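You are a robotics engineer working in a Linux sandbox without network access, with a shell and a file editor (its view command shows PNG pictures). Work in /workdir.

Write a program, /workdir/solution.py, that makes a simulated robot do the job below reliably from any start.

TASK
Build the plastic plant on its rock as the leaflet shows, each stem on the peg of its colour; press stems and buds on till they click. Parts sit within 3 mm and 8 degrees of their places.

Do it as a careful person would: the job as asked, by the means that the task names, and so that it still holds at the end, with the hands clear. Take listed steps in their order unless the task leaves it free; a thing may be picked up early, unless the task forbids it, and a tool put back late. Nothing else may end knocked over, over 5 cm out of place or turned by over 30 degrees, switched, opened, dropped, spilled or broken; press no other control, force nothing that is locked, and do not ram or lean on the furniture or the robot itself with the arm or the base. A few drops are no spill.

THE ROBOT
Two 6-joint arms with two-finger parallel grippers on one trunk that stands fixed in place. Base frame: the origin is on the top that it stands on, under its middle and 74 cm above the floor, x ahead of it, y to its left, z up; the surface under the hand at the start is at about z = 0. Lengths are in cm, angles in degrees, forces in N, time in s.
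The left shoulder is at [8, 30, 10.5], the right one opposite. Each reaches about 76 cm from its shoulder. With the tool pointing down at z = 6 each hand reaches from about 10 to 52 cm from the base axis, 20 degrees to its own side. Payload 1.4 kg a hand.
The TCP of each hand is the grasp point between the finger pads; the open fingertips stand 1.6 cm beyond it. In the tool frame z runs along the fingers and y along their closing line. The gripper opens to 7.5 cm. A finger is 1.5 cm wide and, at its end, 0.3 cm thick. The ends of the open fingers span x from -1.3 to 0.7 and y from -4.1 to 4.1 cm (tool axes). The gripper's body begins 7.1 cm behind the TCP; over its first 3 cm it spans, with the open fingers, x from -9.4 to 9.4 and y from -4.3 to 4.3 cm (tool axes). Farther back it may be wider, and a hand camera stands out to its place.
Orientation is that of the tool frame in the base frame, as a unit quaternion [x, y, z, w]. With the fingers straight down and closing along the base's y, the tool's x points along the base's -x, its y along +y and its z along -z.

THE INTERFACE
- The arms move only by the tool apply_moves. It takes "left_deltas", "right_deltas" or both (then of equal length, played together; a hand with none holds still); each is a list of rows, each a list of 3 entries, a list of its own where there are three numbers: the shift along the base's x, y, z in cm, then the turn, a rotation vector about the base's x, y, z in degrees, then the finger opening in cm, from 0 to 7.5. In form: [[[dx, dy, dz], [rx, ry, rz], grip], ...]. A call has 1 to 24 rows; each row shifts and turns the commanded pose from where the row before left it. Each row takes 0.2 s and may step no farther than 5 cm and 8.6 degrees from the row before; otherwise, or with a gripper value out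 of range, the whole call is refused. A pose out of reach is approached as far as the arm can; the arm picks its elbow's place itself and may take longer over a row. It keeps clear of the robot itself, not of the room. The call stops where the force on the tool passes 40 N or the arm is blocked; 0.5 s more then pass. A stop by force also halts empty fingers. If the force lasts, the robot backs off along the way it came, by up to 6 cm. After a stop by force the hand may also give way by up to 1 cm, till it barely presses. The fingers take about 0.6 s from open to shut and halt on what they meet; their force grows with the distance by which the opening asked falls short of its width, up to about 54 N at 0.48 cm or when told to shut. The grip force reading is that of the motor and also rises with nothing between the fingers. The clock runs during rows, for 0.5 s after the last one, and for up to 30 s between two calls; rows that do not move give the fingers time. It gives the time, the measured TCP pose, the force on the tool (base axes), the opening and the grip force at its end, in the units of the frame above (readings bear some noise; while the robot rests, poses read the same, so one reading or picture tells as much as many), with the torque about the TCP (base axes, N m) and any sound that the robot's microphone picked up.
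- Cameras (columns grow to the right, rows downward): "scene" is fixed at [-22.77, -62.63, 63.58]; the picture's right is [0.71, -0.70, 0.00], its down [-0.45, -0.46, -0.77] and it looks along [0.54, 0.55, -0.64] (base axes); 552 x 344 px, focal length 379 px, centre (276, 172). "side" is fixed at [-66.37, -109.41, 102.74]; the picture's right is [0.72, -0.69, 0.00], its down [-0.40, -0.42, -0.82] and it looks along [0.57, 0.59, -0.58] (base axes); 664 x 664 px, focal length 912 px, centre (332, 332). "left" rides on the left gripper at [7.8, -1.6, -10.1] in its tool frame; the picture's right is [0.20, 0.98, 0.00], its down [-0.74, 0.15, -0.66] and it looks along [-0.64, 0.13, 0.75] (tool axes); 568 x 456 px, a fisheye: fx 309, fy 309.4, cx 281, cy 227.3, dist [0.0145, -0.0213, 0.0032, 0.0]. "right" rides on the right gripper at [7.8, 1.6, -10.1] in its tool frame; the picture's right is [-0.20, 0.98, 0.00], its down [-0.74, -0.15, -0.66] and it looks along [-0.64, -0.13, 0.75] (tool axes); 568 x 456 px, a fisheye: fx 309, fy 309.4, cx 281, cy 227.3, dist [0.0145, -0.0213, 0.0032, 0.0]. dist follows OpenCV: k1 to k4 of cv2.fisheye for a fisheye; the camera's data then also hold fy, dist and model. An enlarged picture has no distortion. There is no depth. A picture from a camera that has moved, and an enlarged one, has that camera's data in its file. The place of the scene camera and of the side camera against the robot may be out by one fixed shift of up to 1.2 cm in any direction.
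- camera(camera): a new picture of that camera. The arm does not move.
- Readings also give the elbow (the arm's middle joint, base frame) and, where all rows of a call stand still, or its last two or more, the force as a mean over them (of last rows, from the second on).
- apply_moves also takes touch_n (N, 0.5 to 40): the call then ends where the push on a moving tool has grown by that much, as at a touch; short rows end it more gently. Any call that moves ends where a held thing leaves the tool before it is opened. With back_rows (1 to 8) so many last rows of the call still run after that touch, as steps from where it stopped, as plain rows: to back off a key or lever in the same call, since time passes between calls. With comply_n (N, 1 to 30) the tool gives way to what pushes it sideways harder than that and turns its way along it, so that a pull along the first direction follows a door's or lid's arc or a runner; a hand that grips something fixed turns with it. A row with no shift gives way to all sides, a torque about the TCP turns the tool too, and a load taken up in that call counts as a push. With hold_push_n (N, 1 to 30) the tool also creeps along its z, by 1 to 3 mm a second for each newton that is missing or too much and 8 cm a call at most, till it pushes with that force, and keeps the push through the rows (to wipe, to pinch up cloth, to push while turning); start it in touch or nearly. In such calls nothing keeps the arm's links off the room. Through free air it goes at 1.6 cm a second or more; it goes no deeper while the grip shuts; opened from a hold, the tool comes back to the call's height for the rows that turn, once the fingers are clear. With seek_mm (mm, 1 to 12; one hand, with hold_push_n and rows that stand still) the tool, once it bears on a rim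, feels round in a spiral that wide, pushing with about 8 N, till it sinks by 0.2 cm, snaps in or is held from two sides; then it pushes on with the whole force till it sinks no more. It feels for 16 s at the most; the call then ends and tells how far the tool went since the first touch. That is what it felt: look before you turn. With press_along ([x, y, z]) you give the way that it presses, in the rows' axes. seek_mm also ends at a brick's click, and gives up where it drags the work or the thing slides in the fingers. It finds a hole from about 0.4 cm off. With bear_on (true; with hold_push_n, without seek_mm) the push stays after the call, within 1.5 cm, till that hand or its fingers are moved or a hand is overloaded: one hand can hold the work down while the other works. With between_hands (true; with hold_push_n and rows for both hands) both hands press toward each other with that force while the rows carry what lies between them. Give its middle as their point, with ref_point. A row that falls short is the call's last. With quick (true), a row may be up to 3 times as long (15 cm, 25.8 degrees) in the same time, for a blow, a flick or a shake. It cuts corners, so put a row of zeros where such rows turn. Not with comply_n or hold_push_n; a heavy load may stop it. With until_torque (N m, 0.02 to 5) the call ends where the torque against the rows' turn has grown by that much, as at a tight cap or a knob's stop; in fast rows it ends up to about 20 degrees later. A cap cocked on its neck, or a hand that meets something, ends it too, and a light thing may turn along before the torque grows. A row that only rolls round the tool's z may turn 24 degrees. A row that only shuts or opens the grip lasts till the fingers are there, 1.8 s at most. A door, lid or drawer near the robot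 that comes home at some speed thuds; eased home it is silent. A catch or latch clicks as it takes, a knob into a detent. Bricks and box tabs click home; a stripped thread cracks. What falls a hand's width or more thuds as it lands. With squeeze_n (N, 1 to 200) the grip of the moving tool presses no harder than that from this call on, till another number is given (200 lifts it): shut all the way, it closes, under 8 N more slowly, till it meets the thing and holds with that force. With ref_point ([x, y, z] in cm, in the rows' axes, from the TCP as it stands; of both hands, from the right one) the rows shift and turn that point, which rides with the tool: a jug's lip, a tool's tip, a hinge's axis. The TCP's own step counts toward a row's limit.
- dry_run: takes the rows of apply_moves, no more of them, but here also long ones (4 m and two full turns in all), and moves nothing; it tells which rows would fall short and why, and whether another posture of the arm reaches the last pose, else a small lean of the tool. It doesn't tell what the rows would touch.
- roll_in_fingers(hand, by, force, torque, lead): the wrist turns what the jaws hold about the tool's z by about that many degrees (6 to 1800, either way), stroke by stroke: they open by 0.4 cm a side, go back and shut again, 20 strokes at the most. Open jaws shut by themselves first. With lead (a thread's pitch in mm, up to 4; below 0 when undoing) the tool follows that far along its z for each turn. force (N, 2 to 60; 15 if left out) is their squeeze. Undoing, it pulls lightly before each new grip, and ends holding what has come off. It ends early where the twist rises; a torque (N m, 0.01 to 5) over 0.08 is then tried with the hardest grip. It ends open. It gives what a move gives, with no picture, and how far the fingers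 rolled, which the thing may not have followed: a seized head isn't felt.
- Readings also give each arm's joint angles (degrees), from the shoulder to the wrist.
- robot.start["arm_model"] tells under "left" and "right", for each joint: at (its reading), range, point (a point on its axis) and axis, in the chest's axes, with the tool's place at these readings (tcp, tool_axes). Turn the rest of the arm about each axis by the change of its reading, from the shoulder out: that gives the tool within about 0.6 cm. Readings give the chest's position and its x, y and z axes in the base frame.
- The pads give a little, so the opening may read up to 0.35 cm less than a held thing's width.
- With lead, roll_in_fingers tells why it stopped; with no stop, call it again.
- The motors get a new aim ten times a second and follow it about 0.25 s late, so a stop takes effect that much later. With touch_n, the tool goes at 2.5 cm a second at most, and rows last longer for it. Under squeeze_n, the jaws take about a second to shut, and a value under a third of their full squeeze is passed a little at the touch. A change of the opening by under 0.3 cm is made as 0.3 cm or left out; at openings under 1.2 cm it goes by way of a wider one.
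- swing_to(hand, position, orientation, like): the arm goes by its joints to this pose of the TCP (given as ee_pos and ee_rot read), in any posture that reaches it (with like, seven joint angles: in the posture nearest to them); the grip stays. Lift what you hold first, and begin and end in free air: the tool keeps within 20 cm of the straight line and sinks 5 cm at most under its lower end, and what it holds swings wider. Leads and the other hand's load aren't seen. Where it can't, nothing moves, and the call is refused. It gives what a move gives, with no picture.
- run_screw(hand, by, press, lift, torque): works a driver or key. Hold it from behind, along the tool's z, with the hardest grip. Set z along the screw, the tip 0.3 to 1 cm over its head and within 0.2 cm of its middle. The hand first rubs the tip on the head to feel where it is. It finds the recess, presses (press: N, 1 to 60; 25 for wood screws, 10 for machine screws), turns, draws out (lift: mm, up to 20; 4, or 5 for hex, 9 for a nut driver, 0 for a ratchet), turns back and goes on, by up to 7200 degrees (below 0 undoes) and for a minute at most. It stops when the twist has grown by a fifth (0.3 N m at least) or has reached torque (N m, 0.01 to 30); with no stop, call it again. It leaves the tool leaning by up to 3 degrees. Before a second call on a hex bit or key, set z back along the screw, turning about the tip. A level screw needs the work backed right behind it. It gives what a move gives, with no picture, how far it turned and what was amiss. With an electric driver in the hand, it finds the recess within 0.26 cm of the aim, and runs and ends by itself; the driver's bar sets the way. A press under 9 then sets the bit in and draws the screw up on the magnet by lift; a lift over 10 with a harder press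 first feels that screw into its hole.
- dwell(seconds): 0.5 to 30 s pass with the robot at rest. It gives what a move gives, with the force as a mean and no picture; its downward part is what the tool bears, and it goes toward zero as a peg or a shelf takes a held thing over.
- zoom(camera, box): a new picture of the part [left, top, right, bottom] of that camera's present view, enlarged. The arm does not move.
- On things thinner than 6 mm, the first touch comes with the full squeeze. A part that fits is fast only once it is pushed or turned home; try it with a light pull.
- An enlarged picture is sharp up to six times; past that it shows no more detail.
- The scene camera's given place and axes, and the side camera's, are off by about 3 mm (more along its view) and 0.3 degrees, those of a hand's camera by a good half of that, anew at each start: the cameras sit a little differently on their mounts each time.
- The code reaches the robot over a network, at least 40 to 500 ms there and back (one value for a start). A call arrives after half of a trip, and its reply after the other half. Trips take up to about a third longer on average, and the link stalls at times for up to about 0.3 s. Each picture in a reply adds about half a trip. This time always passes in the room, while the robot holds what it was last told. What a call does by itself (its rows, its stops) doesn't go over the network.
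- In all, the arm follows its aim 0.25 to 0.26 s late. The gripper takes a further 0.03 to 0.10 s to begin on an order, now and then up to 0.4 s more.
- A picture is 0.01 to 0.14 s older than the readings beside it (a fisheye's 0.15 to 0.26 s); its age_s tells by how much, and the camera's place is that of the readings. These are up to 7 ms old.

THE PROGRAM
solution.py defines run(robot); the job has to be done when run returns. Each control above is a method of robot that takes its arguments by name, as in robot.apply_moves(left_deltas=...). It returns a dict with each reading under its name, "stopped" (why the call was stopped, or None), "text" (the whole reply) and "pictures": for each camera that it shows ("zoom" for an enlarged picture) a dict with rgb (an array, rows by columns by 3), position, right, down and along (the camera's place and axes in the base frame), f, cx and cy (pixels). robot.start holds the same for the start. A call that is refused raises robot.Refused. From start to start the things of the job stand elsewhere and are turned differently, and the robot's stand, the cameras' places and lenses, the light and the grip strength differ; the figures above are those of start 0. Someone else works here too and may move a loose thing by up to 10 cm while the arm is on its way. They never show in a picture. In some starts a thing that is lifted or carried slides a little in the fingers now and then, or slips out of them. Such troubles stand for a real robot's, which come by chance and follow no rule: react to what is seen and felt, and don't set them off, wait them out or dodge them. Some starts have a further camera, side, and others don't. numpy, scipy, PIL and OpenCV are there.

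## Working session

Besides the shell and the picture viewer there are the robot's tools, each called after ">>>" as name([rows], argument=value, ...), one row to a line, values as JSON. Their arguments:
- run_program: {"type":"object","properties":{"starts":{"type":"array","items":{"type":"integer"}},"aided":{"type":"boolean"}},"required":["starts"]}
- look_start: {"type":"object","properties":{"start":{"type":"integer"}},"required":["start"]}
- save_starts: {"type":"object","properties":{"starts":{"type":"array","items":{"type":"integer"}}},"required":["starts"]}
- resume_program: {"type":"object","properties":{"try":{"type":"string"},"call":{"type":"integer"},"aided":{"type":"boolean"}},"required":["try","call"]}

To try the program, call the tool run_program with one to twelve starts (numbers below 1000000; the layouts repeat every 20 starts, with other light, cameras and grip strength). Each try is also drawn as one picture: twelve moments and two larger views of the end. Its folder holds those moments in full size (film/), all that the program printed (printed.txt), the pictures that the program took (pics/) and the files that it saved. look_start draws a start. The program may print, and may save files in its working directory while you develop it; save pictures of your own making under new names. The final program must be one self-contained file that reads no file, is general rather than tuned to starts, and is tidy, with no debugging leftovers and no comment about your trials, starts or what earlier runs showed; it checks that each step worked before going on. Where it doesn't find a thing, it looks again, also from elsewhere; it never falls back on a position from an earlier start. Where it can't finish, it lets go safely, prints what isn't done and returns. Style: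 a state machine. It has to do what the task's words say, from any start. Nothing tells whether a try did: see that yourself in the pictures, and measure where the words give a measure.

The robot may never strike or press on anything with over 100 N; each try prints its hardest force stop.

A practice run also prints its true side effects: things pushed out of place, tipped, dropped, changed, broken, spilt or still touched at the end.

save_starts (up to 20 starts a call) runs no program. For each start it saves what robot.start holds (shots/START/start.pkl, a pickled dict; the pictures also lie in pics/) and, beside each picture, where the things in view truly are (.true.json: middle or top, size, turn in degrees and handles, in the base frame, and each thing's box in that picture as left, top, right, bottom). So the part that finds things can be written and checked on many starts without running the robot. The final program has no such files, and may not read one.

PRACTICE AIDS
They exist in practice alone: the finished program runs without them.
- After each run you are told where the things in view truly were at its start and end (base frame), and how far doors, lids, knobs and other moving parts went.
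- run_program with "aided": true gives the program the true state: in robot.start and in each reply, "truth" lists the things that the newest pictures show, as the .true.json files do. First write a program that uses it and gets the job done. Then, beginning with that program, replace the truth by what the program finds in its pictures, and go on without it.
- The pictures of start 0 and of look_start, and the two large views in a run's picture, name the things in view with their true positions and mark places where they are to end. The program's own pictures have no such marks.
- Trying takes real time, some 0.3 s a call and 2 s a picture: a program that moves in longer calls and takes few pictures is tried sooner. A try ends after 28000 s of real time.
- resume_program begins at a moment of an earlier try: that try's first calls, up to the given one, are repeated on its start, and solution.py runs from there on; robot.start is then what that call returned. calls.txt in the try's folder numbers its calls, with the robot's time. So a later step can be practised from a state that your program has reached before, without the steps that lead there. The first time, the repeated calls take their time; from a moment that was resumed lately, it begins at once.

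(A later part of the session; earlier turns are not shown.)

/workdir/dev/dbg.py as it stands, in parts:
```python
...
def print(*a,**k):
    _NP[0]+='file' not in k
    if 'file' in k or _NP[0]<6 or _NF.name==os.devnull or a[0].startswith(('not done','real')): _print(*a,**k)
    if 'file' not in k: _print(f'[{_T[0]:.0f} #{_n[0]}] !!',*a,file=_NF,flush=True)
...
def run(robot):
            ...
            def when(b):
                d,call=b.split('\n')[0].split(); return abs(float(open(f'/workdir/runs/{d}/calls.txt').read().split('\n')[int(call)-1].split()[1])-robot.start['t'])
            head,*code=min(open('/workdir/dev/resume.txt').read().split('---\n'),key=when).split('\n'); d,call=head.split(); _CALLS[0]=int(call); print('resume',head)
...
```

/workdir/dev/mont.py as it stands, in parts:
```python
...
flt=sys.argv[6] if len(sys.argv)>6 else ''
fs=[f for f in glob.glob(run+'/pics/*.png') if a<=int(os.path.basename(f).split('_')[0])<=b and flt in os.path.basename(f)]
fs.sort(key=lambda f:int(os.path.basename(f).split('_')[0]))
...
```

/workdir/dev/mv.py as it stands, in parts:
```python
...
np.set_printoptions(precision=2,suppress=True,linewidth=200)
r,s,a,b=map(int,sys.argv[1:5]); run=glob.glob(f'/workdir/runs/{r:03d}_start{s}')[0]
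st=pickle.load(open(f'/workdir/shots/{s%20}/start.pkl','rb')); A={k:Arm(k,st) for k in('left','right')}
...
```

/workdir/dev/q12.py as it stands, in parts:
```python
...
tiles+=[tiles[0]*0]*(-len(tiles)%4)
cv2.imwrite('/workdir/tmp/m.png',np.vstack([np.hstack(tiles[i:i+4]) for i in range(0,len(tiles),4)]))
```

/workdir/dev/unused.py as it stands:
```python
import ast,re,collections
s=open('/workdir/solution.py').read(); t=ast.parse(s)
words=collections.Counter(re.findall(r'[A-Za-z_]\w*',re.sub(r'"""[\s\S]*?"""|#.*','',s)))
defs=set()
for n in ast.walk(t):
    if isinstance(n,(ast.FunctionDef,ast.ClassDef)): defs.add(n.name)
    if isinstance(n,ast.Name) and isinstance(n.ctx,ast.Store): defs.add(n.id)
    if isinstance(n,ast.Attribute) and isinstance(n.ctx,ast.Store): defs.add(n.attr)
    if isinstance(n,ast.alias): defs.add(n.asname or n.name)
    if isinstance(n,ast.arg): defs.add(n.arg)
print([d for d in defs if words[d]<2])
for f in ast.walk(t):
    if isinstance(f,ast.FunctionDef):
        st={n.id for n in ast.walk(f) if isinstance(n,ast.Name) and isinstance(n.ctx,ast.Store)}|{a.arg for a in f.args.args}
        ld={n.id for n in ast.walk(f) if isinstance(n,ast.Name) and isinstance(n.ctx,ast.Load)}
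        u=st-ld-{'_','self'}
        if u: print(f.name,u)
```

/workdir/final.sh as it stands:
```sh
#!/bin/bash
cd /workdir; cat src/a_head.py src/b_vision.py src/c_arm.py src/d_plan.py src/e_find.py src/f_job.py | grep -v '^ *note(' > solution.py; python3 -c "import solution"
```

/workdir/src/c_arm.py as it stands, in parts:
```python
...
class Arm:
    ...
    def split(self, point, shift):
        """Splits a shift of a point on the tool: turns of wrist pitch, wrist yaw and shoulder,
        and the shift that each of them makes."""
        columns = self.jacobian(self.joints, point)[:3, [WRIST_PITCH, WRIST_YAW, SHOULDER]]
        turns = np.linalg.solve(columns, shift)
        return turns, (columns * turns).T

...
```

```bash
cd /workdir; ./final.sh; python3 dev/unused.py; grep -n "note(\|pickle\|open(" solution.py; cp solution.py tmp/final_046.py; rm -rf tmp/src046; cp -r src tmp/src046; tail -5 solution.py
```

```text
['insert', 'carry', 'choose', '__matmul__', 'release', 'align', 'confirm', 'recover', 'set_down', 'approach', 'give_up', 'take_over', 'hold_out']
        return State.DONE


def run(robot):
    Job(robot).run()
```

>>> run_program(starts=[92,93,94,95,96,97,98,99,103,105,108,109])

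```text
start 92: the program ran to its end; ended at 1663 s after 853 calls; force stops 0; side effects: none; picture: runs/046_start92/film.png
truly, at the start (base frame, cm): cast rock base middle [33.0, 2.0, 1.4], turned -90.0 degrees; broad green leaf ring middle [45.0, 18.8, 1.3], turned 90.0 degrees; feathery teal leaf ring middle [45.0, 26.7, 1.3], turned 113.0 degrees; feathery teal leaf ring middle [36.0, 26.7, 1.3], turned 136.0 degrees; red leaf ring middle [33.7, -22.7, 1.3], turned 159.0 degrees; small yellow leaf ring middle [33.8, -30.7, 1.3], turned -178.0 degrees; broad green leaf ring middle [36.0, 34.6, 1.3], turned 101.0 degrees; broad green leaf ring middle [36.0, 18.8, 1.3], turned 124.0 degrees; feathery teal leaf ring middle [27.0, 34.6, 1.3], turned 147.0 degrees; feathery teal leaf ring middle [27.0, 26.7, 1.3], turned 170.0 degrees; red leaf ring middle [23.5, -39.4, 0.9], turned 69.0 degrees; small yellow leaf ring middle [33.8, -14.7, 1.3], turned -144.0 degrees; broad green leaf ring middle [27.0, 18.8, 1.3], turned 112.0 degrees; red leaf ring middle [26.6, -14.6, 1.3], turned 135.0 degrees; small yellow leaf ring middle [26.7, -22.7, 1.3], turned 158.0 degrees; black plant stem middle [46.0, -30.7, 6.3], turned -90.0 degrees
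truly, at the end (base frame, cm): cast rock base middle [33.0, 2.0, 1.4], turned -90.0 degrees; broad green leaf ring middle [33.0, 2.1, 6.3], turned 56.0 degrees; feathery teal leaf ring middle [32.9, 9.0, 8.1], turned 79.0 degrees; feathery teal leaf ring middle [32.9, 9.0, 6.3], turned 117.0 degrees; red leaf ring middle [32.9, -5.1, 6.3], turned -164.0 degrees; small yellow leaf ring middle [32.9, 9.0, 11.7], turned -123.0 degrees; broad green leaf ring middle [32.9, 9.0, 4.5], turned 29.0 degrees; broad green leaf ring middle [33.0, -5.0, 4.5], turned 89.0 degrees; feathery teal leaf ring middle [33.0, 2.0, 8.1], turned 77.0 degrees; feathery teal leaf ring middle [32.9, 2.1, 9.9], turned 104.0 degrees; red leaf ring middle [32.8, 2.0, 11.7], turned 165.0 degrees; small yellow leaf ring middle [32.9, -5.0, 8.1], turned -128.0 degrees; broad green leaf ring middle [33.0, 2.0, 4.5], turned 89.0 degrees; red leaf ring middle [32.8, 9.1, 9.9], turned 139.0 degrees; small yellow leaf ring middle [32.9, 2.0, 13.5], turned 173.0 degrees; black plant stem middle [32.9, 9.0, 7.7], turned -39.0 degrees

start 93: the program ran to its end; ended at 1736 s after 1019 calls; force stops 0; side effects: none; picture: runs/046_start93/film.png
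truly, at the start (base frame, cm): cast rock base middle [33.0, -8.0, 1.4], turned -90.0 degrees; broad green leaf ring middle [45.0, 8.8, 1.3], turned 90.0 degrees; feathery teal leaf ring middle [45.0, 16.7, 1.3], turned 113.0 degrees; feathery teal leaf ring middle [36.0, 16.7, 1.3], turned 136.0 degrees; red leaf ring middle [33.7, -32.7, 1.3], turned 159.0 degrees; small yellow leaf ring middle [33.8, -40.7, 1.3], turned -178.0 degrees; broad green leaf ring middle [36.0, 24.6, 1.3], turned 101.0 degrees; broad green leaf ring middle [36.0, 8.8, 1.3], turned 124.0 degrees; feathery teal leaf ring middle [27.0, 24.6, 1.3], turned 147.0 degrees; feathery teal leaf ring middle [27.0, 16.7, 1.3], turned 170.0 degrees; red leaf ring middle [13.9, -44.4, 0.9], turned -155.0 degrees; small yellow leaf ring middle [33.8, -24.7, 1.3], turned -144.0 degrees; broad green leaf ring middle [27.0, 8.8, 1.3], turned 112.0 degrees; red leaf ring middle [26.6, -24.6, 1.3], turned 135.0 degrees; small yellow leaf ring middle [26.7, -32.7, 1.3], turned 158.0 degrees; black plant stem middle [46.0, -40.7, 6.3], turned -90.0 degrees
truly, at the end (base frame, cm): cast rock base middle [33.0, -8.0, 1.4], turned -90.0 degrees; broad green leaf ring middle [33.0, -8.0, 6.3], turned 54.0 degrees; feathery teal leaf ring middle [32.9, -1.0, 8.1], turned 79.0 degrees; feathery teal leaf ring middle [32.9, -1.0, 6.3], turned 115.0 degrees; red leaf ring middle [32.9, -15.0, 6.3], turned -169.0 degrees; small yellow leaf ring middle [33.0, -15.1, 8.1], turned -130.0 degrees; broad green leaf ring middle [33.0, -1.0, 4.5], turned 29.0 degrees; broad green leaf ring middle [33.0, -8.1, 4.5], turned 149.0 degrees; feathery teal leaf ring middle [33.0, -8.0, 9.9], turned 44.0 degrees; feathery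 teal leaf ring middle [33.0, -8.0, 8.1], turned 140.0 degrees; red leaf ring middle [33.0, -8.1, 11.7], turned -94.0 degrees; small yellow leaf ring middle [32.9, -1.0, 11.7], turned -124.0 degrees; broad green leaf ring middle [33.0, -15.1, 4.5], turned 91.0 degrees; red leaf ring middle [32.8, -1.0, 9.9], turned -169.0 degrees; small yellow leaf ring middle [33.0, -8.0, 13.5], turned -144.0 degrees; black plant stem middle [33.0, -1.0, 7.7], turned -27.0 degrees
align: the part sits askew in the fingers

start 94: the program ran to its end; ended at 2005 s after 1128 calls; force stops 0; side effects: none; picture: runs/046_start94/film.png
truly, at the start (base frame, cm): cast rock base middle [33.4, 1.9, 1.4], turned -90.0 degrees; broad green leaf ring middle [45.3, 18.8, 1.3], turned 90.0 degrees; feathery teal leaf ring middle [45.3, 26.7, 1.3], turned 113.0 degrees; feathery teal leaf ring middle [36.3, 26.6, 1.3], turned 136.0 degrees; red leaf ring middle [34.2, -22.7, 1.3], turned 159.0 degrees; small yellow leaf ring middle [34.4, -30.8, 1.3], turned -178.0 degrees; broad green leaf ring middle [36.2, 34.5, 1.3], turned 101.0 degrees; broad green leaf ring middle [36.3, 18.7, 1.3], turned 124.0 degrees; feathery teal leaf ring middle [27.2, 34.5, 1.3], turned 147.0 degrees; feathery teal leaf ring middle [27.3, 26.6, 1.3], turned 170.0 degrees; red leaf ring middle [27.1, -30.8, 1.3], turned -167.0 degrees; small yellow leaf ring middle [34.3, -14.8, 1.3], turned -144.0 degrees; broad green leaf ring middle [27.3, 18.7, 1.3], turned 112.0 degrees; red leaf ring middle [27.1, -14.7, 1.3], turned 135.0 degrees; small yellow leaf ring middle [27.2, -22.8, 1.3], turned 158.0 degrees; black plant stem middle [46.6, -30.7, 6.3], turned -90.0 degrees
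truly, at the end (base frame, cm): cast rock base middle [33.4, 1.9, 1.4], turned -90.0 degrees; broad green leaf ring middle [33.4, 1.9, 6.3], turned 56.0 degrees; feathery teal leaf ring middle [33.3, 8.9, 8.1], turned 81.0 degrees; feathery teal leaf ring middle [33.4, 9.0, 6.3], turned 117.0 degrees; red leaf ring middle [33.3, -5.2, 6.3], turned -167.0 degrees; small yellow leaf ring middle [33.4, 8.9, 11.7], turned -126.0 degrees; broad green leaf ring middle [33.4, -5.0, 4.5], turned 31.0 degrees; broad green leaf ring middle [33.3, 8.9, 4.5], turned 90.0 degrees; feathery teal leaf ring middle [33.4, 1.9, 9.9], turned 108.0 degrees; feathery teal leaf ring middle [33.4, 1.9, 8.1], turned 142.0 degrees; red leaf ring middle [33.3, 1.8, 11.7], turned -96.0 degrees; small yellow leaf ring middle [33.4, -5.1, 8.1], turned -130.0 degrees; broad green leaf ring middle [33.4, 1.9, 4.5], turned 90.0 degrees; red leaf ring middle [33.3, 9.0, 9.9], turned 139.0 degrees; small yellow leaf ring middle [33.4, 2.0, 13.5], turned 168.0 degrees; black plant stem middle [33.3, 8.9, 7.7], turned -30.0 degrees
approach: the part is not where it was

start 95: the program ran to its end; ended at 1725 s after 992 calls; force stops 0; side effects: none; picture: runs/046_start95/film.png
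truly, at the start (base frame, cm): cast rock base middle [33.0, 7.0, 1.4], turned -90.0 degrees; broad green leaf ring middle [45.0, 23.8, 1.3], turned 90.0 degrees; feathery teal leaf ring middle [45.0, 31.7, 1.3], turned 113.0 degrees; feathery teal leaf ring middle [36.0, 31.7, 1.3], turned 136.0 degrees; red leaf ring middle [33.7, -17.7, 1.3], turned 159.0 degrees; small yellow leaf ring middle [33.8, -25.7, 1.3], turned -178.0 degrees; broad green leaf ring middle [36.0, 39.6, 1.3], turned 101.0 degrees; broad green leaf ring middle [36.0, 23.8, 1.3], turned 124.0 degrees; feathery teal leaf ring middle [27.0, 39.6, 1.3], turned 147.0 degrees; feathery teal leaf ring middle [27.0, 31.7, 1.3], turned 170.0 degrees; red leaf ring middle [26.6, -25.7, 1.3], turned -167.0 degrees; small yellow leaf ring middle [33.8, -9.7, 1.3], turned -144.0 degrees; broad green leaf ring middle [27.0, 23.8, 1.3], turned 112.0 degrees; red leaf ring middle [26.6, -9.6, 1.3], turned 135.0 degrees; small yellow leaf ring middle [26.7, -17.7, 1.3], turned 158.0 degrees; black plant stem middle [46.0, -25.7, 6.3], turned -90.0 degrees
truly, at the end (base frame, cm): cast rock base middle [33.0, 7.0, 1.4], turned -90.0 degrees; broad green leaf ring middle [33.0, 7.0, 6.3], turned 56.0 degrees; feathery teal leaf ring middle [32.9, 14.0, 8.1], turned 79.0 degrees; feathery teal leaf ring middle [32.9, 14.0, 6.3], turned 114.0 degrees; red leaf ring middle [32.9, 13.9, 9.9], turned -171.0 degrees; small yellow leaf ring middle [32.9, 7.0, 13.5], turned -147.0 degrees; broad green leaf ring middle [33.0, 0.0, 4.5], turned 29.0 degrees; broad green leaf ring middle [32.9, 14.0, 4.5], turned 88.0 degrees; feathery teal leaf ring middle [32.9, 7.1, 8.1], turned 79.0 degrees; feathery teal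 leaf ring middle [32.9, 7.0, 9.9], turned 106.0 degrees; red leaf ring middle [33.0, 6.9, 11.7], turned -93.0 degrees; small yellow leaf ring middle [32.9, 0.0, 8.1], turned -131.0 degrees; broad green leaf ring middle [33.0, 7.0, 4.5], turned 88.0 degrees; red leaf ring middle [32.9, 0.1, 6.3], turned 140.0 degrees; small yellow leaf ring middle [32.9, 14.0, 11.7], turned -172.0 degrees; black plant stem middle [32.9, 14.0, 7.7], turned -37.0 degrees

start 96: the program ran to its end; ended at 1660 s after 897 calls; force stops 0; side effects: none; picture: runs/046_start96/film.png
truly, at the start (base frame, cm): cast rock base middle [33.0, 2.0, 1.4], turned -90.0 degrees; broad green leaf ring middle [45.0, 18.8, 1.3], turned 90.0 degrees; feathery teal leaf ring middle [45.0, 26.7, 1.3], turned 113.0 degrees; feathery teal leaf ring middle [36.0, 26.7, 1.3], turned 136.0 degrees; red leaf ring middle [33.7, -22.7, 1.3], turned 159.0 degrees; small yellow leaf ring middle [33.8, -30.7, 1.3], turned -178.0 degrees; broad green leaf ring middle [36.0, 34.6, 1.3], turned 101.0 degrees; broad green leaf ring middle [36.0, 18.8, 1.3], turned 124.0 degrees; feathery teal leaf ring middle [27.0, 34.6, 1.3], turned 147.0 degrees; feathery teal leaf ring middle [27.0, 26.7, 1.3], turned 170.0 degrees; red leaf ring middle [17.3, -31.3, 0.9], turned -13.0 degrees; small yellow leaf ring middle [33.8, -14.7, 1.3], turned -144.0 degrees; broad green leaf ring middle [27.0, 18.8, 1.3], turned 112.0 degrees; red leaf ring middle [26.6, -14.6, 1.3], turned 135.0 degrees; small yellow leaf ring middle [26.7, -22.7, 1.3], turned 158.0 degrees; black plant stem middle [46.0, -30.7, 6.3], turned -90.0 degrees
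truly, at the end (base frame, cm): cast rock base middle [33.0, 2.0, 1.4], turned -90.0 degrees; broad green leaf ring middle [33.0, 2.0, 6.3], turned 57.0 degrees; feathery teal leaf ring middle [33.0, 9.0, 8.1], turned 80.0 degrees; feathery teal leaf ring middle [33.0, 9.0, 6.3], turned 116.0 degrees; red leaf ring middle [32.9, -5.1, 6.3], turned -167.0 degrees; small yellow leaf ring middle [33.0, 9.0, 11.7], turned -125.0 degrees; broad green leaf ring middle [33.0, 9.0, 4.5], turned 31.0 degrees; broad green leaf ring middle [33.0, -5.0, 4.5], turned 92.0 degrees; feathery teal leaf ring middle [33.0, 2.0, 8.1], turned 79.0 degrees; feathery teal leaf ring middle [33.0, 2.0, 9.9], turned 106.0 degrees; red leaf ring middle [33.1, 2.1, 11.7], turned 9.0 degrees; small yellow leaf ring middle [33.0, -5.0, 8.1], turned -130.0 degrees; broad green leaf ring middle [33.0, 2.0, 4.5], turned 90.0 degrees; red leaf ring middle [32.9, 9.0, 9.9], turned 139.0 degrees; small yellow leaf ring middle [33.0, 2.0, 13.5], turned 169.0 degrees; black plant stem middle [33.0, 9.0, 7.7], turned -31.0 degrees

start 97: the program ran to its end; ended at 1895 s after 952 calls; force stops 0; side effects: none; picture: runs/046_start97/film.png
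truly, at the start (base frame, cm): cast rock base middle [33.0, 2.0, 1.4], turned -90.0 degrees; broad green leaf ring middle [45.0, 18.8, 1.3], turned 90.0 degrees; feathery teal leaf ring middle [45.0, 26.7, 1.3], turned 113.0 degrees; feathery teal leaf ring middle [36.0, 26.7, 1.3], turned 136.0 degrees; red leaf ring middle [33.7, -22.7, 1.3], turned 159.0 degrees; small yellow leaf ring middle [33.8, -30.7, 1.3], turned -178.0 degrees; broad green leaf ring middle [36.0, 34.6, 1.3], turned 101.0 degrees; broad green leaf ring middle [36.0, 18.8, 1.3], turned 124.0 degrees; feathery teal leaf ring middle [27.0, 34.6, 1.3], turned 147.0 degrees; feathery teal leaf ring middle [27.0, 26.7, 1.3], turned 170.0 degrees; red leaf ring middle [26.6, -30.7, 1.3], turned -167.0 degrees; small yellow leaf ring middle [33.8, -14.7, 1.3], turned -144.0 degrees; broad green leaf ring middle [27.0, 18.8, 1.3], turned 112.0 degrees; red leaf ring middle [26.6, -14.6, 1.3], turned 135.0 degrees; small yellow leaf ring middle [26.7, -22.7, 1.3], turned 158.0 degrees; black plant stem middle [46.0, -30.7, 6.3], turned -90.0 degrees
truly, at the end (base frame, cm): cast rock base middle [32.9, 1.9, 1.4], turned -89.0 degrees; broad green leaf ring middle [32.9, 1.9, 6.3], turned 53.0 degrees; feathery teal leaf ring middle [32.8, 8.9, 8.1], turned 79.0 degrees; feathery teal leaf ring middle [32.8, 8.8, 6.3], turned 113.0 degrees; red leaf ring middle [32.9, -5.2, 6.3], turned -165.0 degrees; small yellow leaf ring middle [32.8, 8.9, 11.7], turned -122.0 degrees; broad green leaf ring middle [32.7, 8.9, 4.5], turned 29.0 degrees; broad green leaf ring middle [33.1, -5.1, 4.5], turned 91.0 degrees; feathery teal leaf ring middle [32.9, 1.9, 8.1], turned 76.0 degrees; feathery teal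 leaf ring middle [32.9, 1.9, 9.9], turned 103.0 degrees; red leaf ring middle [32.9, 1.7, 11.7], turned -97.0 degrees; small yellow leaf ring middle [33.0, -5.2, 8.1], turned -127.0 degrees; broad green leaf ring middle [32.9, 1.9, 4.5], turned 88.0 degrees; red leaf ring middle [32.6, 9.0, 9.9], turned 138.0 degrees; small yellow leaf ring middle [32.9, 1.9, 13.5], turned 168.0 degrees; black plant stem middle [32.8, 8.9, 7.7], turned -42.0 degrees
align: the part sits askew in the fingers

start 98: the program ran to its end; ended at 2078 s after 967 calls; force stops 0; side effects: none; picture: runs/046_start98/film.png
truly, at the start (base frame, cm): cast rock base middle [33.0, 2.0, 1.4], turned -90.0 degrees; broad green leaf ring middle [45.0, 18.8, 1.3], turned 90.0 degrees; feathery teal leaf ring middle [45.0, 26.7, 1.3], turned 113.0 degrees; feathery teal leaf ring middle [36.0, 26.7, 1.3], turned 136.0 degrees; red leaf ring middle [33.7, -22.7, 1.3], turned 159.0 degrees; small yellow leaf ring middle [33.8, -30.7, 1.3], turned -178.0 degrees; broad green leaf ring middle [36.0, 34.6, 1.3], turned 101.0 degrees; broad green leaf ring middle [36.0, 18.8, 1.3], turned 124.0 degrees; feathery teal leaf ring middle [27.0, 34.6, 1.3], turned 147.0 degrees; feathery teal leaf ring middle [27.0, 26.7, 1.3], turned 170.0 degrees; red leaf ring middle [26.6, -30.7, 1.3], turned -167.0 degrees; small yellow leaf ring middle [33.8, -14.7, 1.3], turned -144.0 degrees; broad green leaf ring middle [27.0, 18.8, 1.3], turned 112.0 degrees; red leaf ring middle [26.6, -14.6, 1.3], turned 135.0 degrees; small yellow leaf ring middle [26.7, -22.7, 1.3], turned 158.0 degrees; black plant stem middle [46.0, -30.7, 6.3], turned -90.0 degrees
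truly, at the end (base frame, cm): cast rock base middle [33.0, 2.0, 1.4], turned -90.0 degrees; broad green leaf ring middle [33.0, 2.0, 6.3], turned 55.0 degrees; feathery teal leaf ring middle [33.0, 9.0, 8.1], turned 76.0 degrees; feathery teal leaf ring middle [33.0, 9.0, 6.3], turned 113.0 degrees; red leaf ring middle [32.9, -5.0, 6.3], turned -168.0 degrees; small yellow leaf ring middle [33.0, 9.0, 11.7], turned -128.0 degrees; broad green leaf ring middle [33.0, -5.0, 4.5], turned 30.0 degrees; broad green leaf ring middle [33.0, 9.0, 4.5], turned 87.0 degrees; feathery teal leaf ring middle [33.0, 2.0, 8.1], turned 78.0 degrees; feathery teal leaf ring middle [33.0, 2.0, 9.9], turned 105.0 degrees; red leaf ring middle [33.0, 1.9, 11.7], turned -93.0 degrees; small yellow leaf ring middle [33.0, -5.0, 8.1], turned -131.0 degrees; broad green leaf ring middle [33.0, 2.0, 4.5], turned 89.0 degrees; red leaf ring middle [32.9, 9.1, 9.9], turned 136.0 degrees; small yellow leaf ring middle [33.0, 2.0, 13.5], turned 169.0 degrees; black plant stem middle [33.0, 9.0, 7.7], turned -39.0 degrees
align: the part sits askew in the fingers
align: the part sits askew in the fingers

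start 99: the program ran to its end; ended at 2225 s after 1062 calls; force stops 0; side effects: none; picture: runs/046_start99/film.png
truly, at the start (base frame, cm): cast rock base middle [33.0, 2.0, 1.4], turned -90.0 degrees; broad green leaf ring middle [45.0, 18.8, 1.3], turned 90.0 degrees; feathery teal leaf ring middle [45.0, 26.7, 1.3], turned 113.0 degrees; feathery teal leaf ring middle [36.0, 26.7, 1.3], turned 136.0 degrees; red leaf ring middle [33.7, -22.7, 1.3], turned 159.0 degrees; small yellow leaf ring middle [33.8, -30.7, 1.3], turned -178.0 degrees; broad green leaf ring middle [36.0, 34.6, 1.3], turned 101.0 degrees; broad green leaf ring middle [36.0, 18.8, 1.3], turned 124.0 degrees; feathery teal leaf ring middle [27.0, 34.6, 1.3], turned 147.0 degrees; feathery teal leaf ring middle [27.0, 26.7, 1.3], turned 170.0 degrees; red leaf ring middle [30.1, -39.8, 0.9], turned -21.0 degrees; small yellow leaf ring middle [33.8, -14.7, 1.3], turned -144.0 degrees; broad green leaf ring middle [27.0, 18.8, 1.3], turned 112.0 degrees; red leaf ring middle [26.6, -14.6, 1.3], turned 135.0 degrees; small yellow leaf ring middle [26.7, -22.7, 1.3], turned 158.0 degrees; black plant stem middle [46.0, -30.7, 6.3], turned -90.0 degrees
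truly, at the end (base frame, cm): cast rock base middle [33.0, 1.9, 1.4], turned -90.0 degrees; broad green leaf ring middle [33.1, 2.0, 6.3], turned 56.0 degrees; feathery teal leaf ring middle [33.0, 9.0, 8.1], turned 80.0 degrees; feathery teal leaf ring middle [33.1, 9.0, 6.3], turned 118.0 degrees; red leaf ring middle [32.9, -5.1, 6.3], turned -166.0 degrees; small yellow leaf ring middle [33.1, 8.9, 11.7], turned -170.0 degrees; broad green leaf ring middle [33.0, 1.9, 4.5], turned 28.0 degrees; broad green leaf ring middle [33.0, -5.0, 4.5], turned 91.0 degrees; feathery teal leaf ring middle [33.0, 2.0, 8.1], turned 79.0 degrees; feathery teal leaf ring middle [33.0, 2.0, 9.9], turned 106.0 degrees; red leaf ring middle [33.1, 2.1, 11.7], turned 61.0 degrees; small yellow leaf ring middle [33.0, -5.1, 8.1], turned -130.0 degrees; broad green leaf ring middle [33.0, 9.0, 4.5], turned 90.0 degrees; red leaf ring middle [32.9, 9.1, 9.9], turned 138.0 degrees; small yellow leaf ring middle [33.0, 1.9, 13.5], turned -144.0 degrees; black plant stem middle [33.1, 8.9, 7.7], turned -33.0 degrees
approach: the part is not where it was
align: the part sits askew in the fingers

start 103: the program ran to its end; ended at 2835 s after 1391 calls; force stops 0; side effects: none; picture: runs/046_start103/film.png
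truly, at the start (base frame, cm): cast rock base middle [33.0, 2.0, 1.4], turned -90.0 degrees; broad green leaf ring middle [45.0, 18.8, 1.3], turned 90.0 degrees; feathery teal leaf ring middle [45.0, 26.7, 1.3], turned 113.0 degrees; feathery teal leaf ring middle [36.0, 26.7, 1.3], turned 136.0 degrees; red leaf ring middle [33.7, -22.7, 1.3], turned 159.0 degrees; small yellow leaf ring middle [33.8, -30.7, 1.3], turned -178.0 degrees; broad green leaf ring middle [36.0, 34.6, 1.3], turned 101.0 degrees; broad green leaf ring middle [36.0, 18.8, 1.3], turned 124.0 degrees; feathery teal leaf ring middle [27.0, 34.6, 1.3], turned 147.0 degrees; feathery teal leaf ring middle [27.0, 26.7, 1.3], turned 170.0 degrees; red leaf ring middle [16.2, -30.4, 0.9], turned -34.0 degrees; small yellow leaf ring middle [33.8, -14.7, 1.3], turned -144.0 degrees; broad green leaf ring middle [27.0, 18.8, 1.3], turned 112.0 degrees; red leaf ring middle [26.6, -14.6, 1.3], turned 135.0 degrees; small yellow leaf ring middle [26.7, -22.7, 1.3], turned 158.0 degrees; black plant stem middle [46.0, -30.7, 6.3], turned -90.0 degrees
truly, at the end (base frame, cm): cast rock base middle [33.0, 2.0, 1.4], turned -90.0 degrees; broad green leaf ring middle [33.0, 2.0, 6.3], turned 56.0 degrees; feathery teal leaf ring middle [33.0, 9.0, 8.1], turned 80.0 degrees; feathery teal leaf ring middle [33.0, 9.0, 6.3], turned 116.0 degrees; red leaf ring middle [32.9, 2.1, 11.7], turned 113.0 degrees; small yellow leaf ring middle [33.0, 8.9, 11.7], turned -125.0 degrees; broad green leaf ring middle [33.0, -5.0, 4.5], turned 12.0 degrees; broad green leaf ring middle [33.0, 9.0, 4.5], turned 89.0 degrees; feathery teal leaf ring middle [33.0, 2.0, 8.1], turned 78.0 degrees; feathery teal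 leaf ring middle [32.9, 2.0, 9.9], turned 165.0 degrees; red leaf ring middle [33.1, 9.0, 9.9], turned -15.0 degrees; small yellow leaf ring middle [33.0, -5.0, 8.1], turned -131.0 degrees; broad green leaf ring middle [33.0, 2.0, 4.5], turned 91.0 degrees; red leaf ring middle [33.1, -4.9, 6.3], turned 60.0 degrees; small yellow leaf ring middle [33.0, 2.0, 13.5], turned -146.0 degrees; black plant stem middle [33.0, 9.0, 7.7], turned -26.0 degrees
carry: the arm was stopped: stopped in row 16 (right hand): the held thing left the tool; the commanded pose is now the measured one
choose: no hand can take the part
choose: no hand can take the part
choose: no hand can take the part
choose: no hand can take the part
choose: no hand can take the part
choose: no hand can take the part
choose: no hand can take the part
align: the part sits askew in the fingers

start 105: the program ran to its end; ended at 1756 s after 1039 calls; force stops 0; side effects: none; picture: runs/046_start105/film.png
truly, at the start (base frame, cm): cast rock base middle [33.0, -8.0, 1.4], turned -90.0 degrees; broad green leaf ring middle [45.0, 8.8, 1.3], turned 90.0 degrees; feathery teal leaf ring middle [45.0, 16.7, 1.3], turned 113.0 degrees; feathery teal leaf ring middle [36.0, 16.7, 1.3], turned 136.0 degrees; red leaf ring middle [33.7, -32.7, 1.3], turned 159.0 degrees; small yellow leaf ring middle [33.8, -40.7, 1.3], turned -178.0 degrees; broad green leaf ring middle [36.0, 24.6, 1.3], turned 101.0 degrees; broad green leaf ring middle [36.0, 8.8, 1.3], turned 124.0 degrees; feathery teal leaf ring middle [27.0, 24.6, 1.3], turned 147.0 degrees; feathery teal leaf ring middle [27.0, 16.7, 1.3], turned 170.0 degrees; red leaf ring middle [11.4, -41.2, 0.9], turned 61.0 degrees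; small yellow leaf ring middle [33.8, -24.7, 1.3], turned -144.0 degrees; broad green leaf ring middle [27.0, 8.8, 1.3], turned 112.0 degrees; red leaf ring middle [26.6, -24.6, 1.3], turned 135.0 degrees; small yellow leaf ring middle [26.7, -32.7, 1.3], turned 158.0 degrees; black plant stem middle [46.0, -40.7, 6.3], turned -90.0 degrees
truly, at the end (base frame, cm): cast rock base middle [33.0, -8.0, 1.4], turned -90.0 degrees; broad green leaf ring middle [33.0, -8.0, 6.3], turned 53.0 degrees; feathery teal leaf ring middle [33.0, -8.0, 8.1], turned 78.0 degrees; feathery teal leaf ring middle [33.0, -1.0, 6.3], turned 115.0 degrees; red leaf ring middle [32.8, -15.0, 6.3], turned -168.0 degrees; small yellow leaf ring middle [33.0, -15.0, 8.1], turned -130.0 degrees; broad green leaf ring middle [33.0, -1.0, 4.5], turned 29.0 degrees; broad green leaf ring middle [33.0, -8.0, 4.5], turned 89.0 degrees; feathery teal leaf ring middle [32.9, -8.0, 9.9], turned 45.0 degrees; feathery teal leaf ring middle [33.0, -1.0, 8.1], turned 142.0 degrees; red leaf ring middle [33.0, -7.8, 11.7], turned 62.0 degrees; small yellow leaf ring middle [33.0, -1.0, 11.7], turned -125.0 degrees; broad green leaf ring middle [33.0, -15.0, 4.5], turned 93.0 degrees; red leaf ring middle [32.8, -1.1, 9.9], turned -169.0 degrees; small yellow leaf ring middle [33.0, -8.0, 13.5], turned -145.0 degrees; black plant stem middle [33.0, -1.0, 7.7], turned -25.0 degrees
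approach: the part is not where it was

start 108: the program ran to its end; ended at 2021 s after 981 calls; force stops 0; side effects: none; picture: runs/046_start108/film.png
truly, at the start (base frame, cm): cast rock base middle [33.0, 2.0, 1.4], turned -90.0 degrees; broad green leaf ring middle [45.0, 18.8, 1.3], turned 90.0 degrees; feathery teal leaf ring middle [45.0, 26.7, 1.3], turned 113.0 degrees; feathery teal leaf ring middle [36.0, 26.7, 1.3], turned 136.0 degrees; red leaf ring middle [33.7, -22.7, 1.3], turned 159.0 degrees; small yellow leaf ring middle [33.8, -30.7, 1.3], turned -178.0 degrees; broad green leaf ring middle [36.0, 34.6, 1.3], turned 101.0 degrees; broad green leaf ring middle [36.0, 18.8, 1.3], turned 124.0 degrees; feathery teal leaf ring middle [27.0, 34.6, 1.3], turned 147.0 degrees; feathery teal leaf ring middle [27.0, 26.7, 1.3], turned 170.0 degrees; red leaf ring middle [17.9, -39.5, 0.9], turned 59.0 degrees; small yellow leaf ring middle [33.8, -14.7, 1.3], turned -144.0 degrees; broad green leaf ring middle [27.0, 18.8, 1.3], turned 112.0 degrees; red leaf ring middle [26.6, -14.6, 1.3], turned 135.0 degrees; small yellow leaf ring middle [26.7, -22.7, 1.3], turned 158.0 degrees; black plant stem middle [46.0, -30.7, 6.3], turned -90.0 degrees
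truly, at the end (base frame, cm): cast rock base middle [33.0, 2.0, 1.4], turned -90.0 degrees; broad green leaf ring middle [33.0, 2.0, 6.3], turned 55.0 degrees; feathery teal leaf ring middle [32.9, 9.0, 8.1], turned 79.0 degrees; feathery teal leaf ring middle [33.0, 9.0, 6.3], turned 114.0 degrees; red leaf ring middle [32.9, -5.0, 6.3], turned -165.0 degrees; small yellow leaf ring middle [33.0, 8.9, 11.7], turned -125.0 degrees; broad green leaf ring middle [33.0, 9.0, 4.5], turned 28.0 degrees; broad green leaf ring middle [33.0, -5.0, 4.5], turned 92.0 degrees; feathery teal leaf ring middle [33.0, 2.0, 8.1], turned 77.0 degrees; feathery teal leaf ring middle [33.0, 2.0, 9.9], turned 106.0 degrees; red leaf ring middle [33.0, 2.1, 11.7], turned 113.0 degrees; small yellow leaf ring middle [33.0, -5.0, 8.1], turned -128.0 degrees; broad green leaf ring middle [33.0, 2.0, 4.5], turned 89.0 degrees; red leaf ring middle [32.9, 9.1, 9.9], turned 138.0 degrees; small yellow leaf ring middle [33.0, 2.0, 13.5], turned -144.0 degrees; black plant stem middle [33.0, 9.0, 7.7], turned -28.0 degrees
approach: the part is not where it was

start 109: the program ran to its end; ended at 1727 s after 915 calls; force stops 0; side effects: none; picture: runs/046_start109/film.png
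truly, at the start (base frame, cm): cast rock base middle [33.0, 2.0, 1.4], turned -90.0 degrees; broad green leaf ring middle [45.0, 18.8, 1.3], turned 90.0 degrees; feathery teal leaf ring middle [45.0, 26.7, 1.3], turned 113.0 degrees; feathery teal leaf ring middle [36.0, 26.7, 1.3], turned 136.0 degrees; red leaf ring middle [33.7, -22.7, 1.3], turned 159.0 degrees; small yellow leaf ring middle [33.8, -30.7, 1.3], turned -178.0 degrees; broad green leaf ring middle [36.0, 34.6, 1.3], turned 101.0 degrees; broad green leaf ring middle [36.0, 18.8, 1.3], turned 124.0 degrees; feathery teal leaf ring middle [27.0, 34.6, 1.3], turned 147.0 degrees; feathery teal leaf ring middle [27.0, 26.7, 1.3], turned 170.0 degrees; red leaf ring middle [26.6, -30.7, 1.3], turned -167.0 degrees; small yellow leaf ring middle [33.8, -14.7, 1.3], turned -144.0 degrees; broad green leaf ring middle [27.0, 18.8, 1.3], turned 112.0 degrees; red leaf ring middle [26.6, -14.6, 1.3], turned 135.0 degrees; small yellow leaf ring middle [26.7, -22.7, 1.3], turned 158.0 degrees; black plant stem middle [46.0, -30.7, 6.3], turned -90.0 degrees
truly, at the end (base frame, cm): cast rock base middle [33.0, 2.0, 1.4], turned -90.0 degrees; broad green leaf ring middle [33.0, 2.0, 6.3], turned 55.0 degrees; feathery teal leaf ring middle [32.9, 9.0, 8.1], turned 80.0 degrees; feathery teal leaf ring middle [33.0, 9.0, 6.3], turned 115.0 degrees; red leaf ring middle [32.9, -5.0, 6.3], turned -165.0 degrees; small yellow leaf ring middle [32.9, 9.0, 11.7], turned -123.0 degrees; broad green leaf ring middle [33.0, 9.0, 4.5], turned 31.0 degrees; broad green leaf ring middle [33.0, -5.0, 4.5], turned 92.0 degrees; feathery teal leaf ring middle [33.0, 2.0, 9.9], turned 44.0 degrees; feathery teal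 leaf ring middle [33.0, 2.0, 8.1], turned 140.0 degrees; red leaf ring middle [32.9, 1.8, 11.7], turned -93.0 degrees; small yellow leaf ring middle [33.0, -5.0, 8.1], turned -128.0 degrees; broad green leaf ring middle [33.0, 1.9, 4.5], turned 89.0 degrees; red leaf ring middle [32.9, 9.1, 9.9], turned 139.0 degrees; small yellow leaf ring middle [33.0, 2.0, 13.5], turned -146.0 degrees; black plant stem middle [33.0, 9.0, 7.7], turned -31.0 degrees
```

```bash
cd /workdir/runs/046_start103; ls; ls pics | wc -l; cat printed.txt | cut -c1-200; grep -n "left the tool" calls.txt | cut -c1-300; head -3 calls.txt | cut -c1-300; ls pics | sed -n 1,12p
```

```text
calls.txt
film
film.png
pics
printed.txt
solution.py
830
carry: the arm was stopped: stopped in row 16 (right hand): the held thing left the tool; the commanded pose is now the measured one
choose: no hand can take the part
choose: no hand can take the part
choose: no hand can take the part
choose: no hand can take the part
choose: no hand can take the part
choose: no hand can take the part
choose: no hand can take the part
align: the part sits askew in the fingers
1 4.5 s apply_moves
2 5.6 s swing_to
3 10.2 s apply_moves
000_left.json
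000_left.png
000_right.json
000_right.png
000_scene.json
000_scene.png
000_side.json
000_side.png
007_left.json
007_left.png
008_zoom.json
008_zoom.png
```

View /workdir/runs/046_start103/film.png

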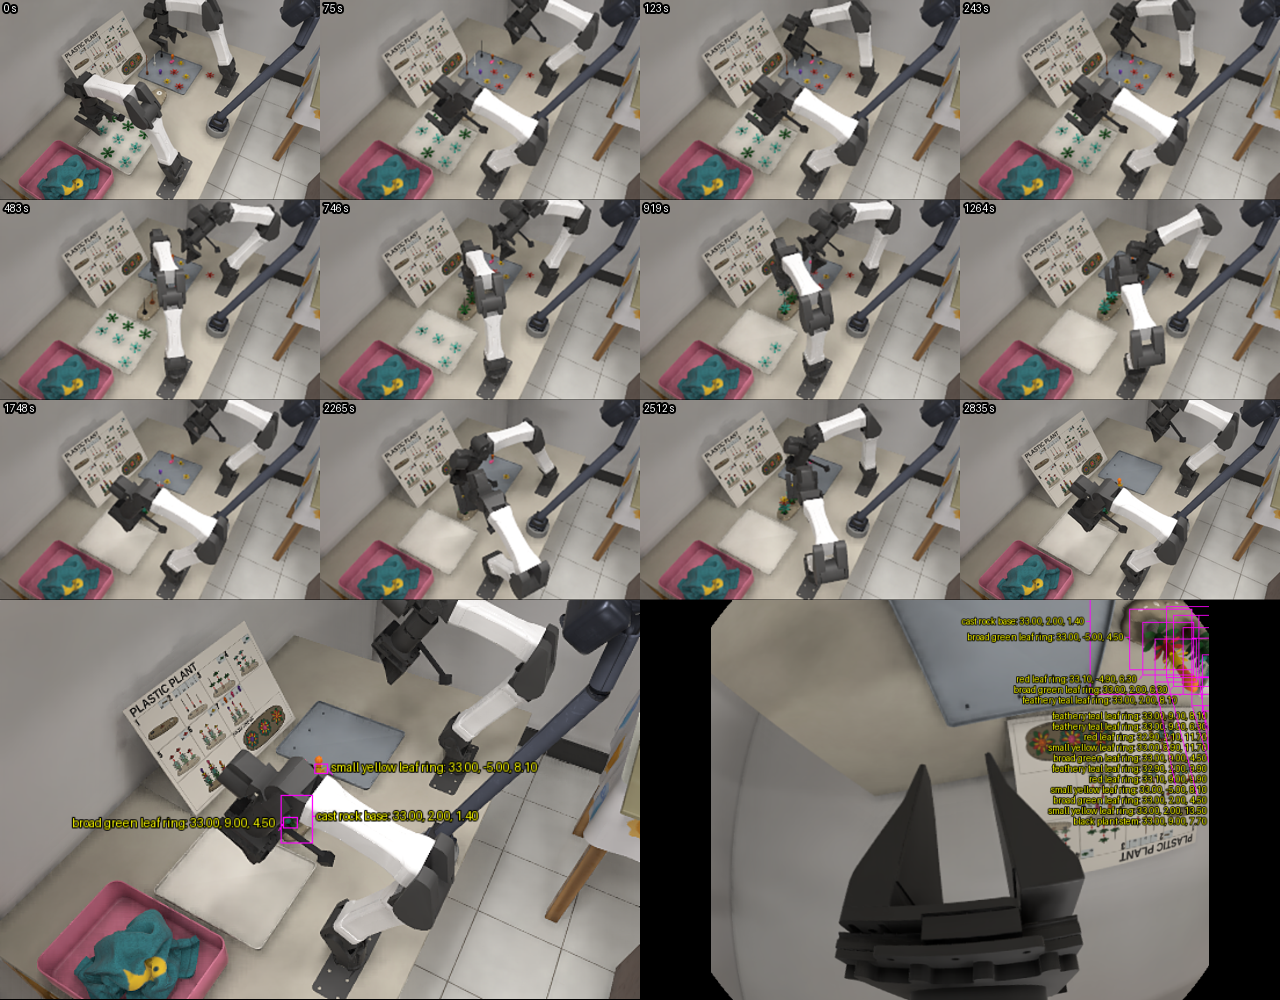

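```bash
cd /workdir/runs/046_start103; cat > /workdir/dev/m4.py <<'EOF'
import sys,glob,cv2,numpy as np,os
# m4.py cols size RUN start from to [step] : the program's own pictures by call number
cols,S,r,s,a,b=map(int,sys.argv[1:7]); d=f'/workdir/runs/{r:03d}_start{s}'
T={int(l.split()[0]):l.split()[1] for l in open(d+'/calls.txt') if l.split()[0].isdigit()}
fs=sorted((int(os.path.basename(f).split('_')[0]),f) for f in glob.glob(d+'/pics/*.png'))
fs=[x for x in fs if a<=x[0]<=b][::int(sys.argv[7]) if sys.argv[7:] else 1]; ims=[]
for n,f in fs:
    im=cv2.imread(f); k=S/max(im.shape[:2]); im=cv2.resize(im,None,fx=k,fy=k,interpolation=cv2.INTER_AREA)
    o=np.zeros((S,S,3),np.uint8); o[:im.shape[0],:im.shape[1]]=im[:S,:S]
    cv2.putText(o,f'{n} {T.get(n,"")}s',(3,S-6),0,.5,(0,255,255),1); ims.append(o)
while len(ims)%cols: ims.append(ims[0]*0)
cv2.imwrite('/workdir/tmp/m.png',np.vstack([np.hstack(ims[i:i+cols]) for i in range(0,len(ims),cols)])); print(len(fs))
EOF
awk '$2>930 && $2<1900 {printf "%s:%d%s ",$1,$2,substr($4,1,1)}' calls.txt | cut -c1-2500; python3 /workdir/dev/m4.py 8 200 46 103 540 760
```

```text
471:933a 472:933z 473:936a 474:937a 475:938a 476:940a 477:942a 478:947a 479:948s 480:951a 481:952s 482:953z 483:956d 484:962a 485:963a 486:964s 487:964z 488:967a 489:970a 490:973a 491:975a 492:975z 493:980a 494:981s 495:982z 496:988a 497:990a 498:991s 499:993a 500:994z 501:994z 502:998a 503:1001a 504:1004a 505:1006a 506:1009a 507:1012a 508:1012z 509:1013z 510:1016a 511:1017z 512:1017z 513:1020a 514:1021z 515:1024a 516:1025a 517:1026a 518:1028a 519:1031a 520:1036a 521:1037s 522:1040a 523:1041s 524:1041z 525:1043d 526:1048a 527:1051a 528:1052s 529:1052z 530:1055a 531:1058a 532:1060a 533:1063a 534:1063z 535:1068a 536:1069s 537:1069z 538:1075a 539:1079a 540:1080s 541:1082a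 542:1082z 543:1083z 544:1086a 545:1089a 546:1090z 547:1090z 548:1093a 549:1094z 550:1096a 551:1098a 552:1099a 553:1101a 554:1103a 555:1108a 556:1109s 557:1112a 558:1113s 559:1114z 560:1117d 561:1122a 562:1123s 563:1127a 564:1128s 565:1129z 566:1132a 567:1134a 568:1137a 569:1139a 570:1139z 571:1144a 572:1145s 573:1145z 574:1150a 575:1152a 576:1155a 577:1159a 578:1160s 579:1163a 580:1164s 581:1165z 582:1170a 583:1171s 584:1176a 585:1177s 586:1177z 587:1181a 588:1182s 589:1182c 590:1183z 591:1188a 592:1189s 593:1193a 594:1194s 595:1194c 596:1195z 597:1195z 598:1196z 599:1197z 600:1198z 601:1198z 602:1203a 603:1204s 604:1207a 605:1208s 606:1208c 607:1209z 608:1209z 609:1213a 610:1214s 611:1217a 612:1218s 613:1218c 614:1219z 615:1222a 616:1223s 617:1227a 618:1228s 619:1228c 620:1232a 621:1233s 622:1236a 623:1237s 624:1238c 625:1238z 626:1239z 627:1241d 628:1246a 629:1247s 630:1247z 631:1250a 632:1253a 633:1255a 634:1258a 635:1258z 636:1263a 637:1264s 638:1265z 639:1270a 640:1271s 641:1273a 642:1273z 643:1274z 644:1278a 645:1280a 646:1280z 647:1281z 648:1284a 649:1284z 650:1286a 651:1288a 652:1291a 653:1296a 654:1297s 655:1300a 656:1301s 657:1301z 658:1314d 659:1315d 660:1320a 661:1322a 662:1323s 663:1323z 664:1326a 665:1328a 666:1331a 667:1333a 668:1334z 669:1340a 670:1341a 671:1342s 672:1344a 673:1347a 674:1349a 675:1351a 676:1352d 677:1358a 678:1360a 679:1361s 680:1367a 681:1370a 682:1371s 683:1371z 684:1374a 685:1377a 686:1379a 687:1382a 688:1382z 689:1388a 690:1391a 691:1392s 692:1397a 693:1398s 694:1399z 695:1404a 696:1405s 697:1407a 698:1407z 699:1408z 700:1411a 701:1414a 702:1417a 703:1419a 704:1423a 705:1426a 706:1428a 707:1428z 708:1429z 709:1432a 710:1435a 711:1435z 712:1436z 713:1439a 714:1440z 715:1440z 716:1443a 717:1443z 718:1446a 719:1448a 720:1450a 721:1455a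 722:1456s 723:1459a 72
57
```

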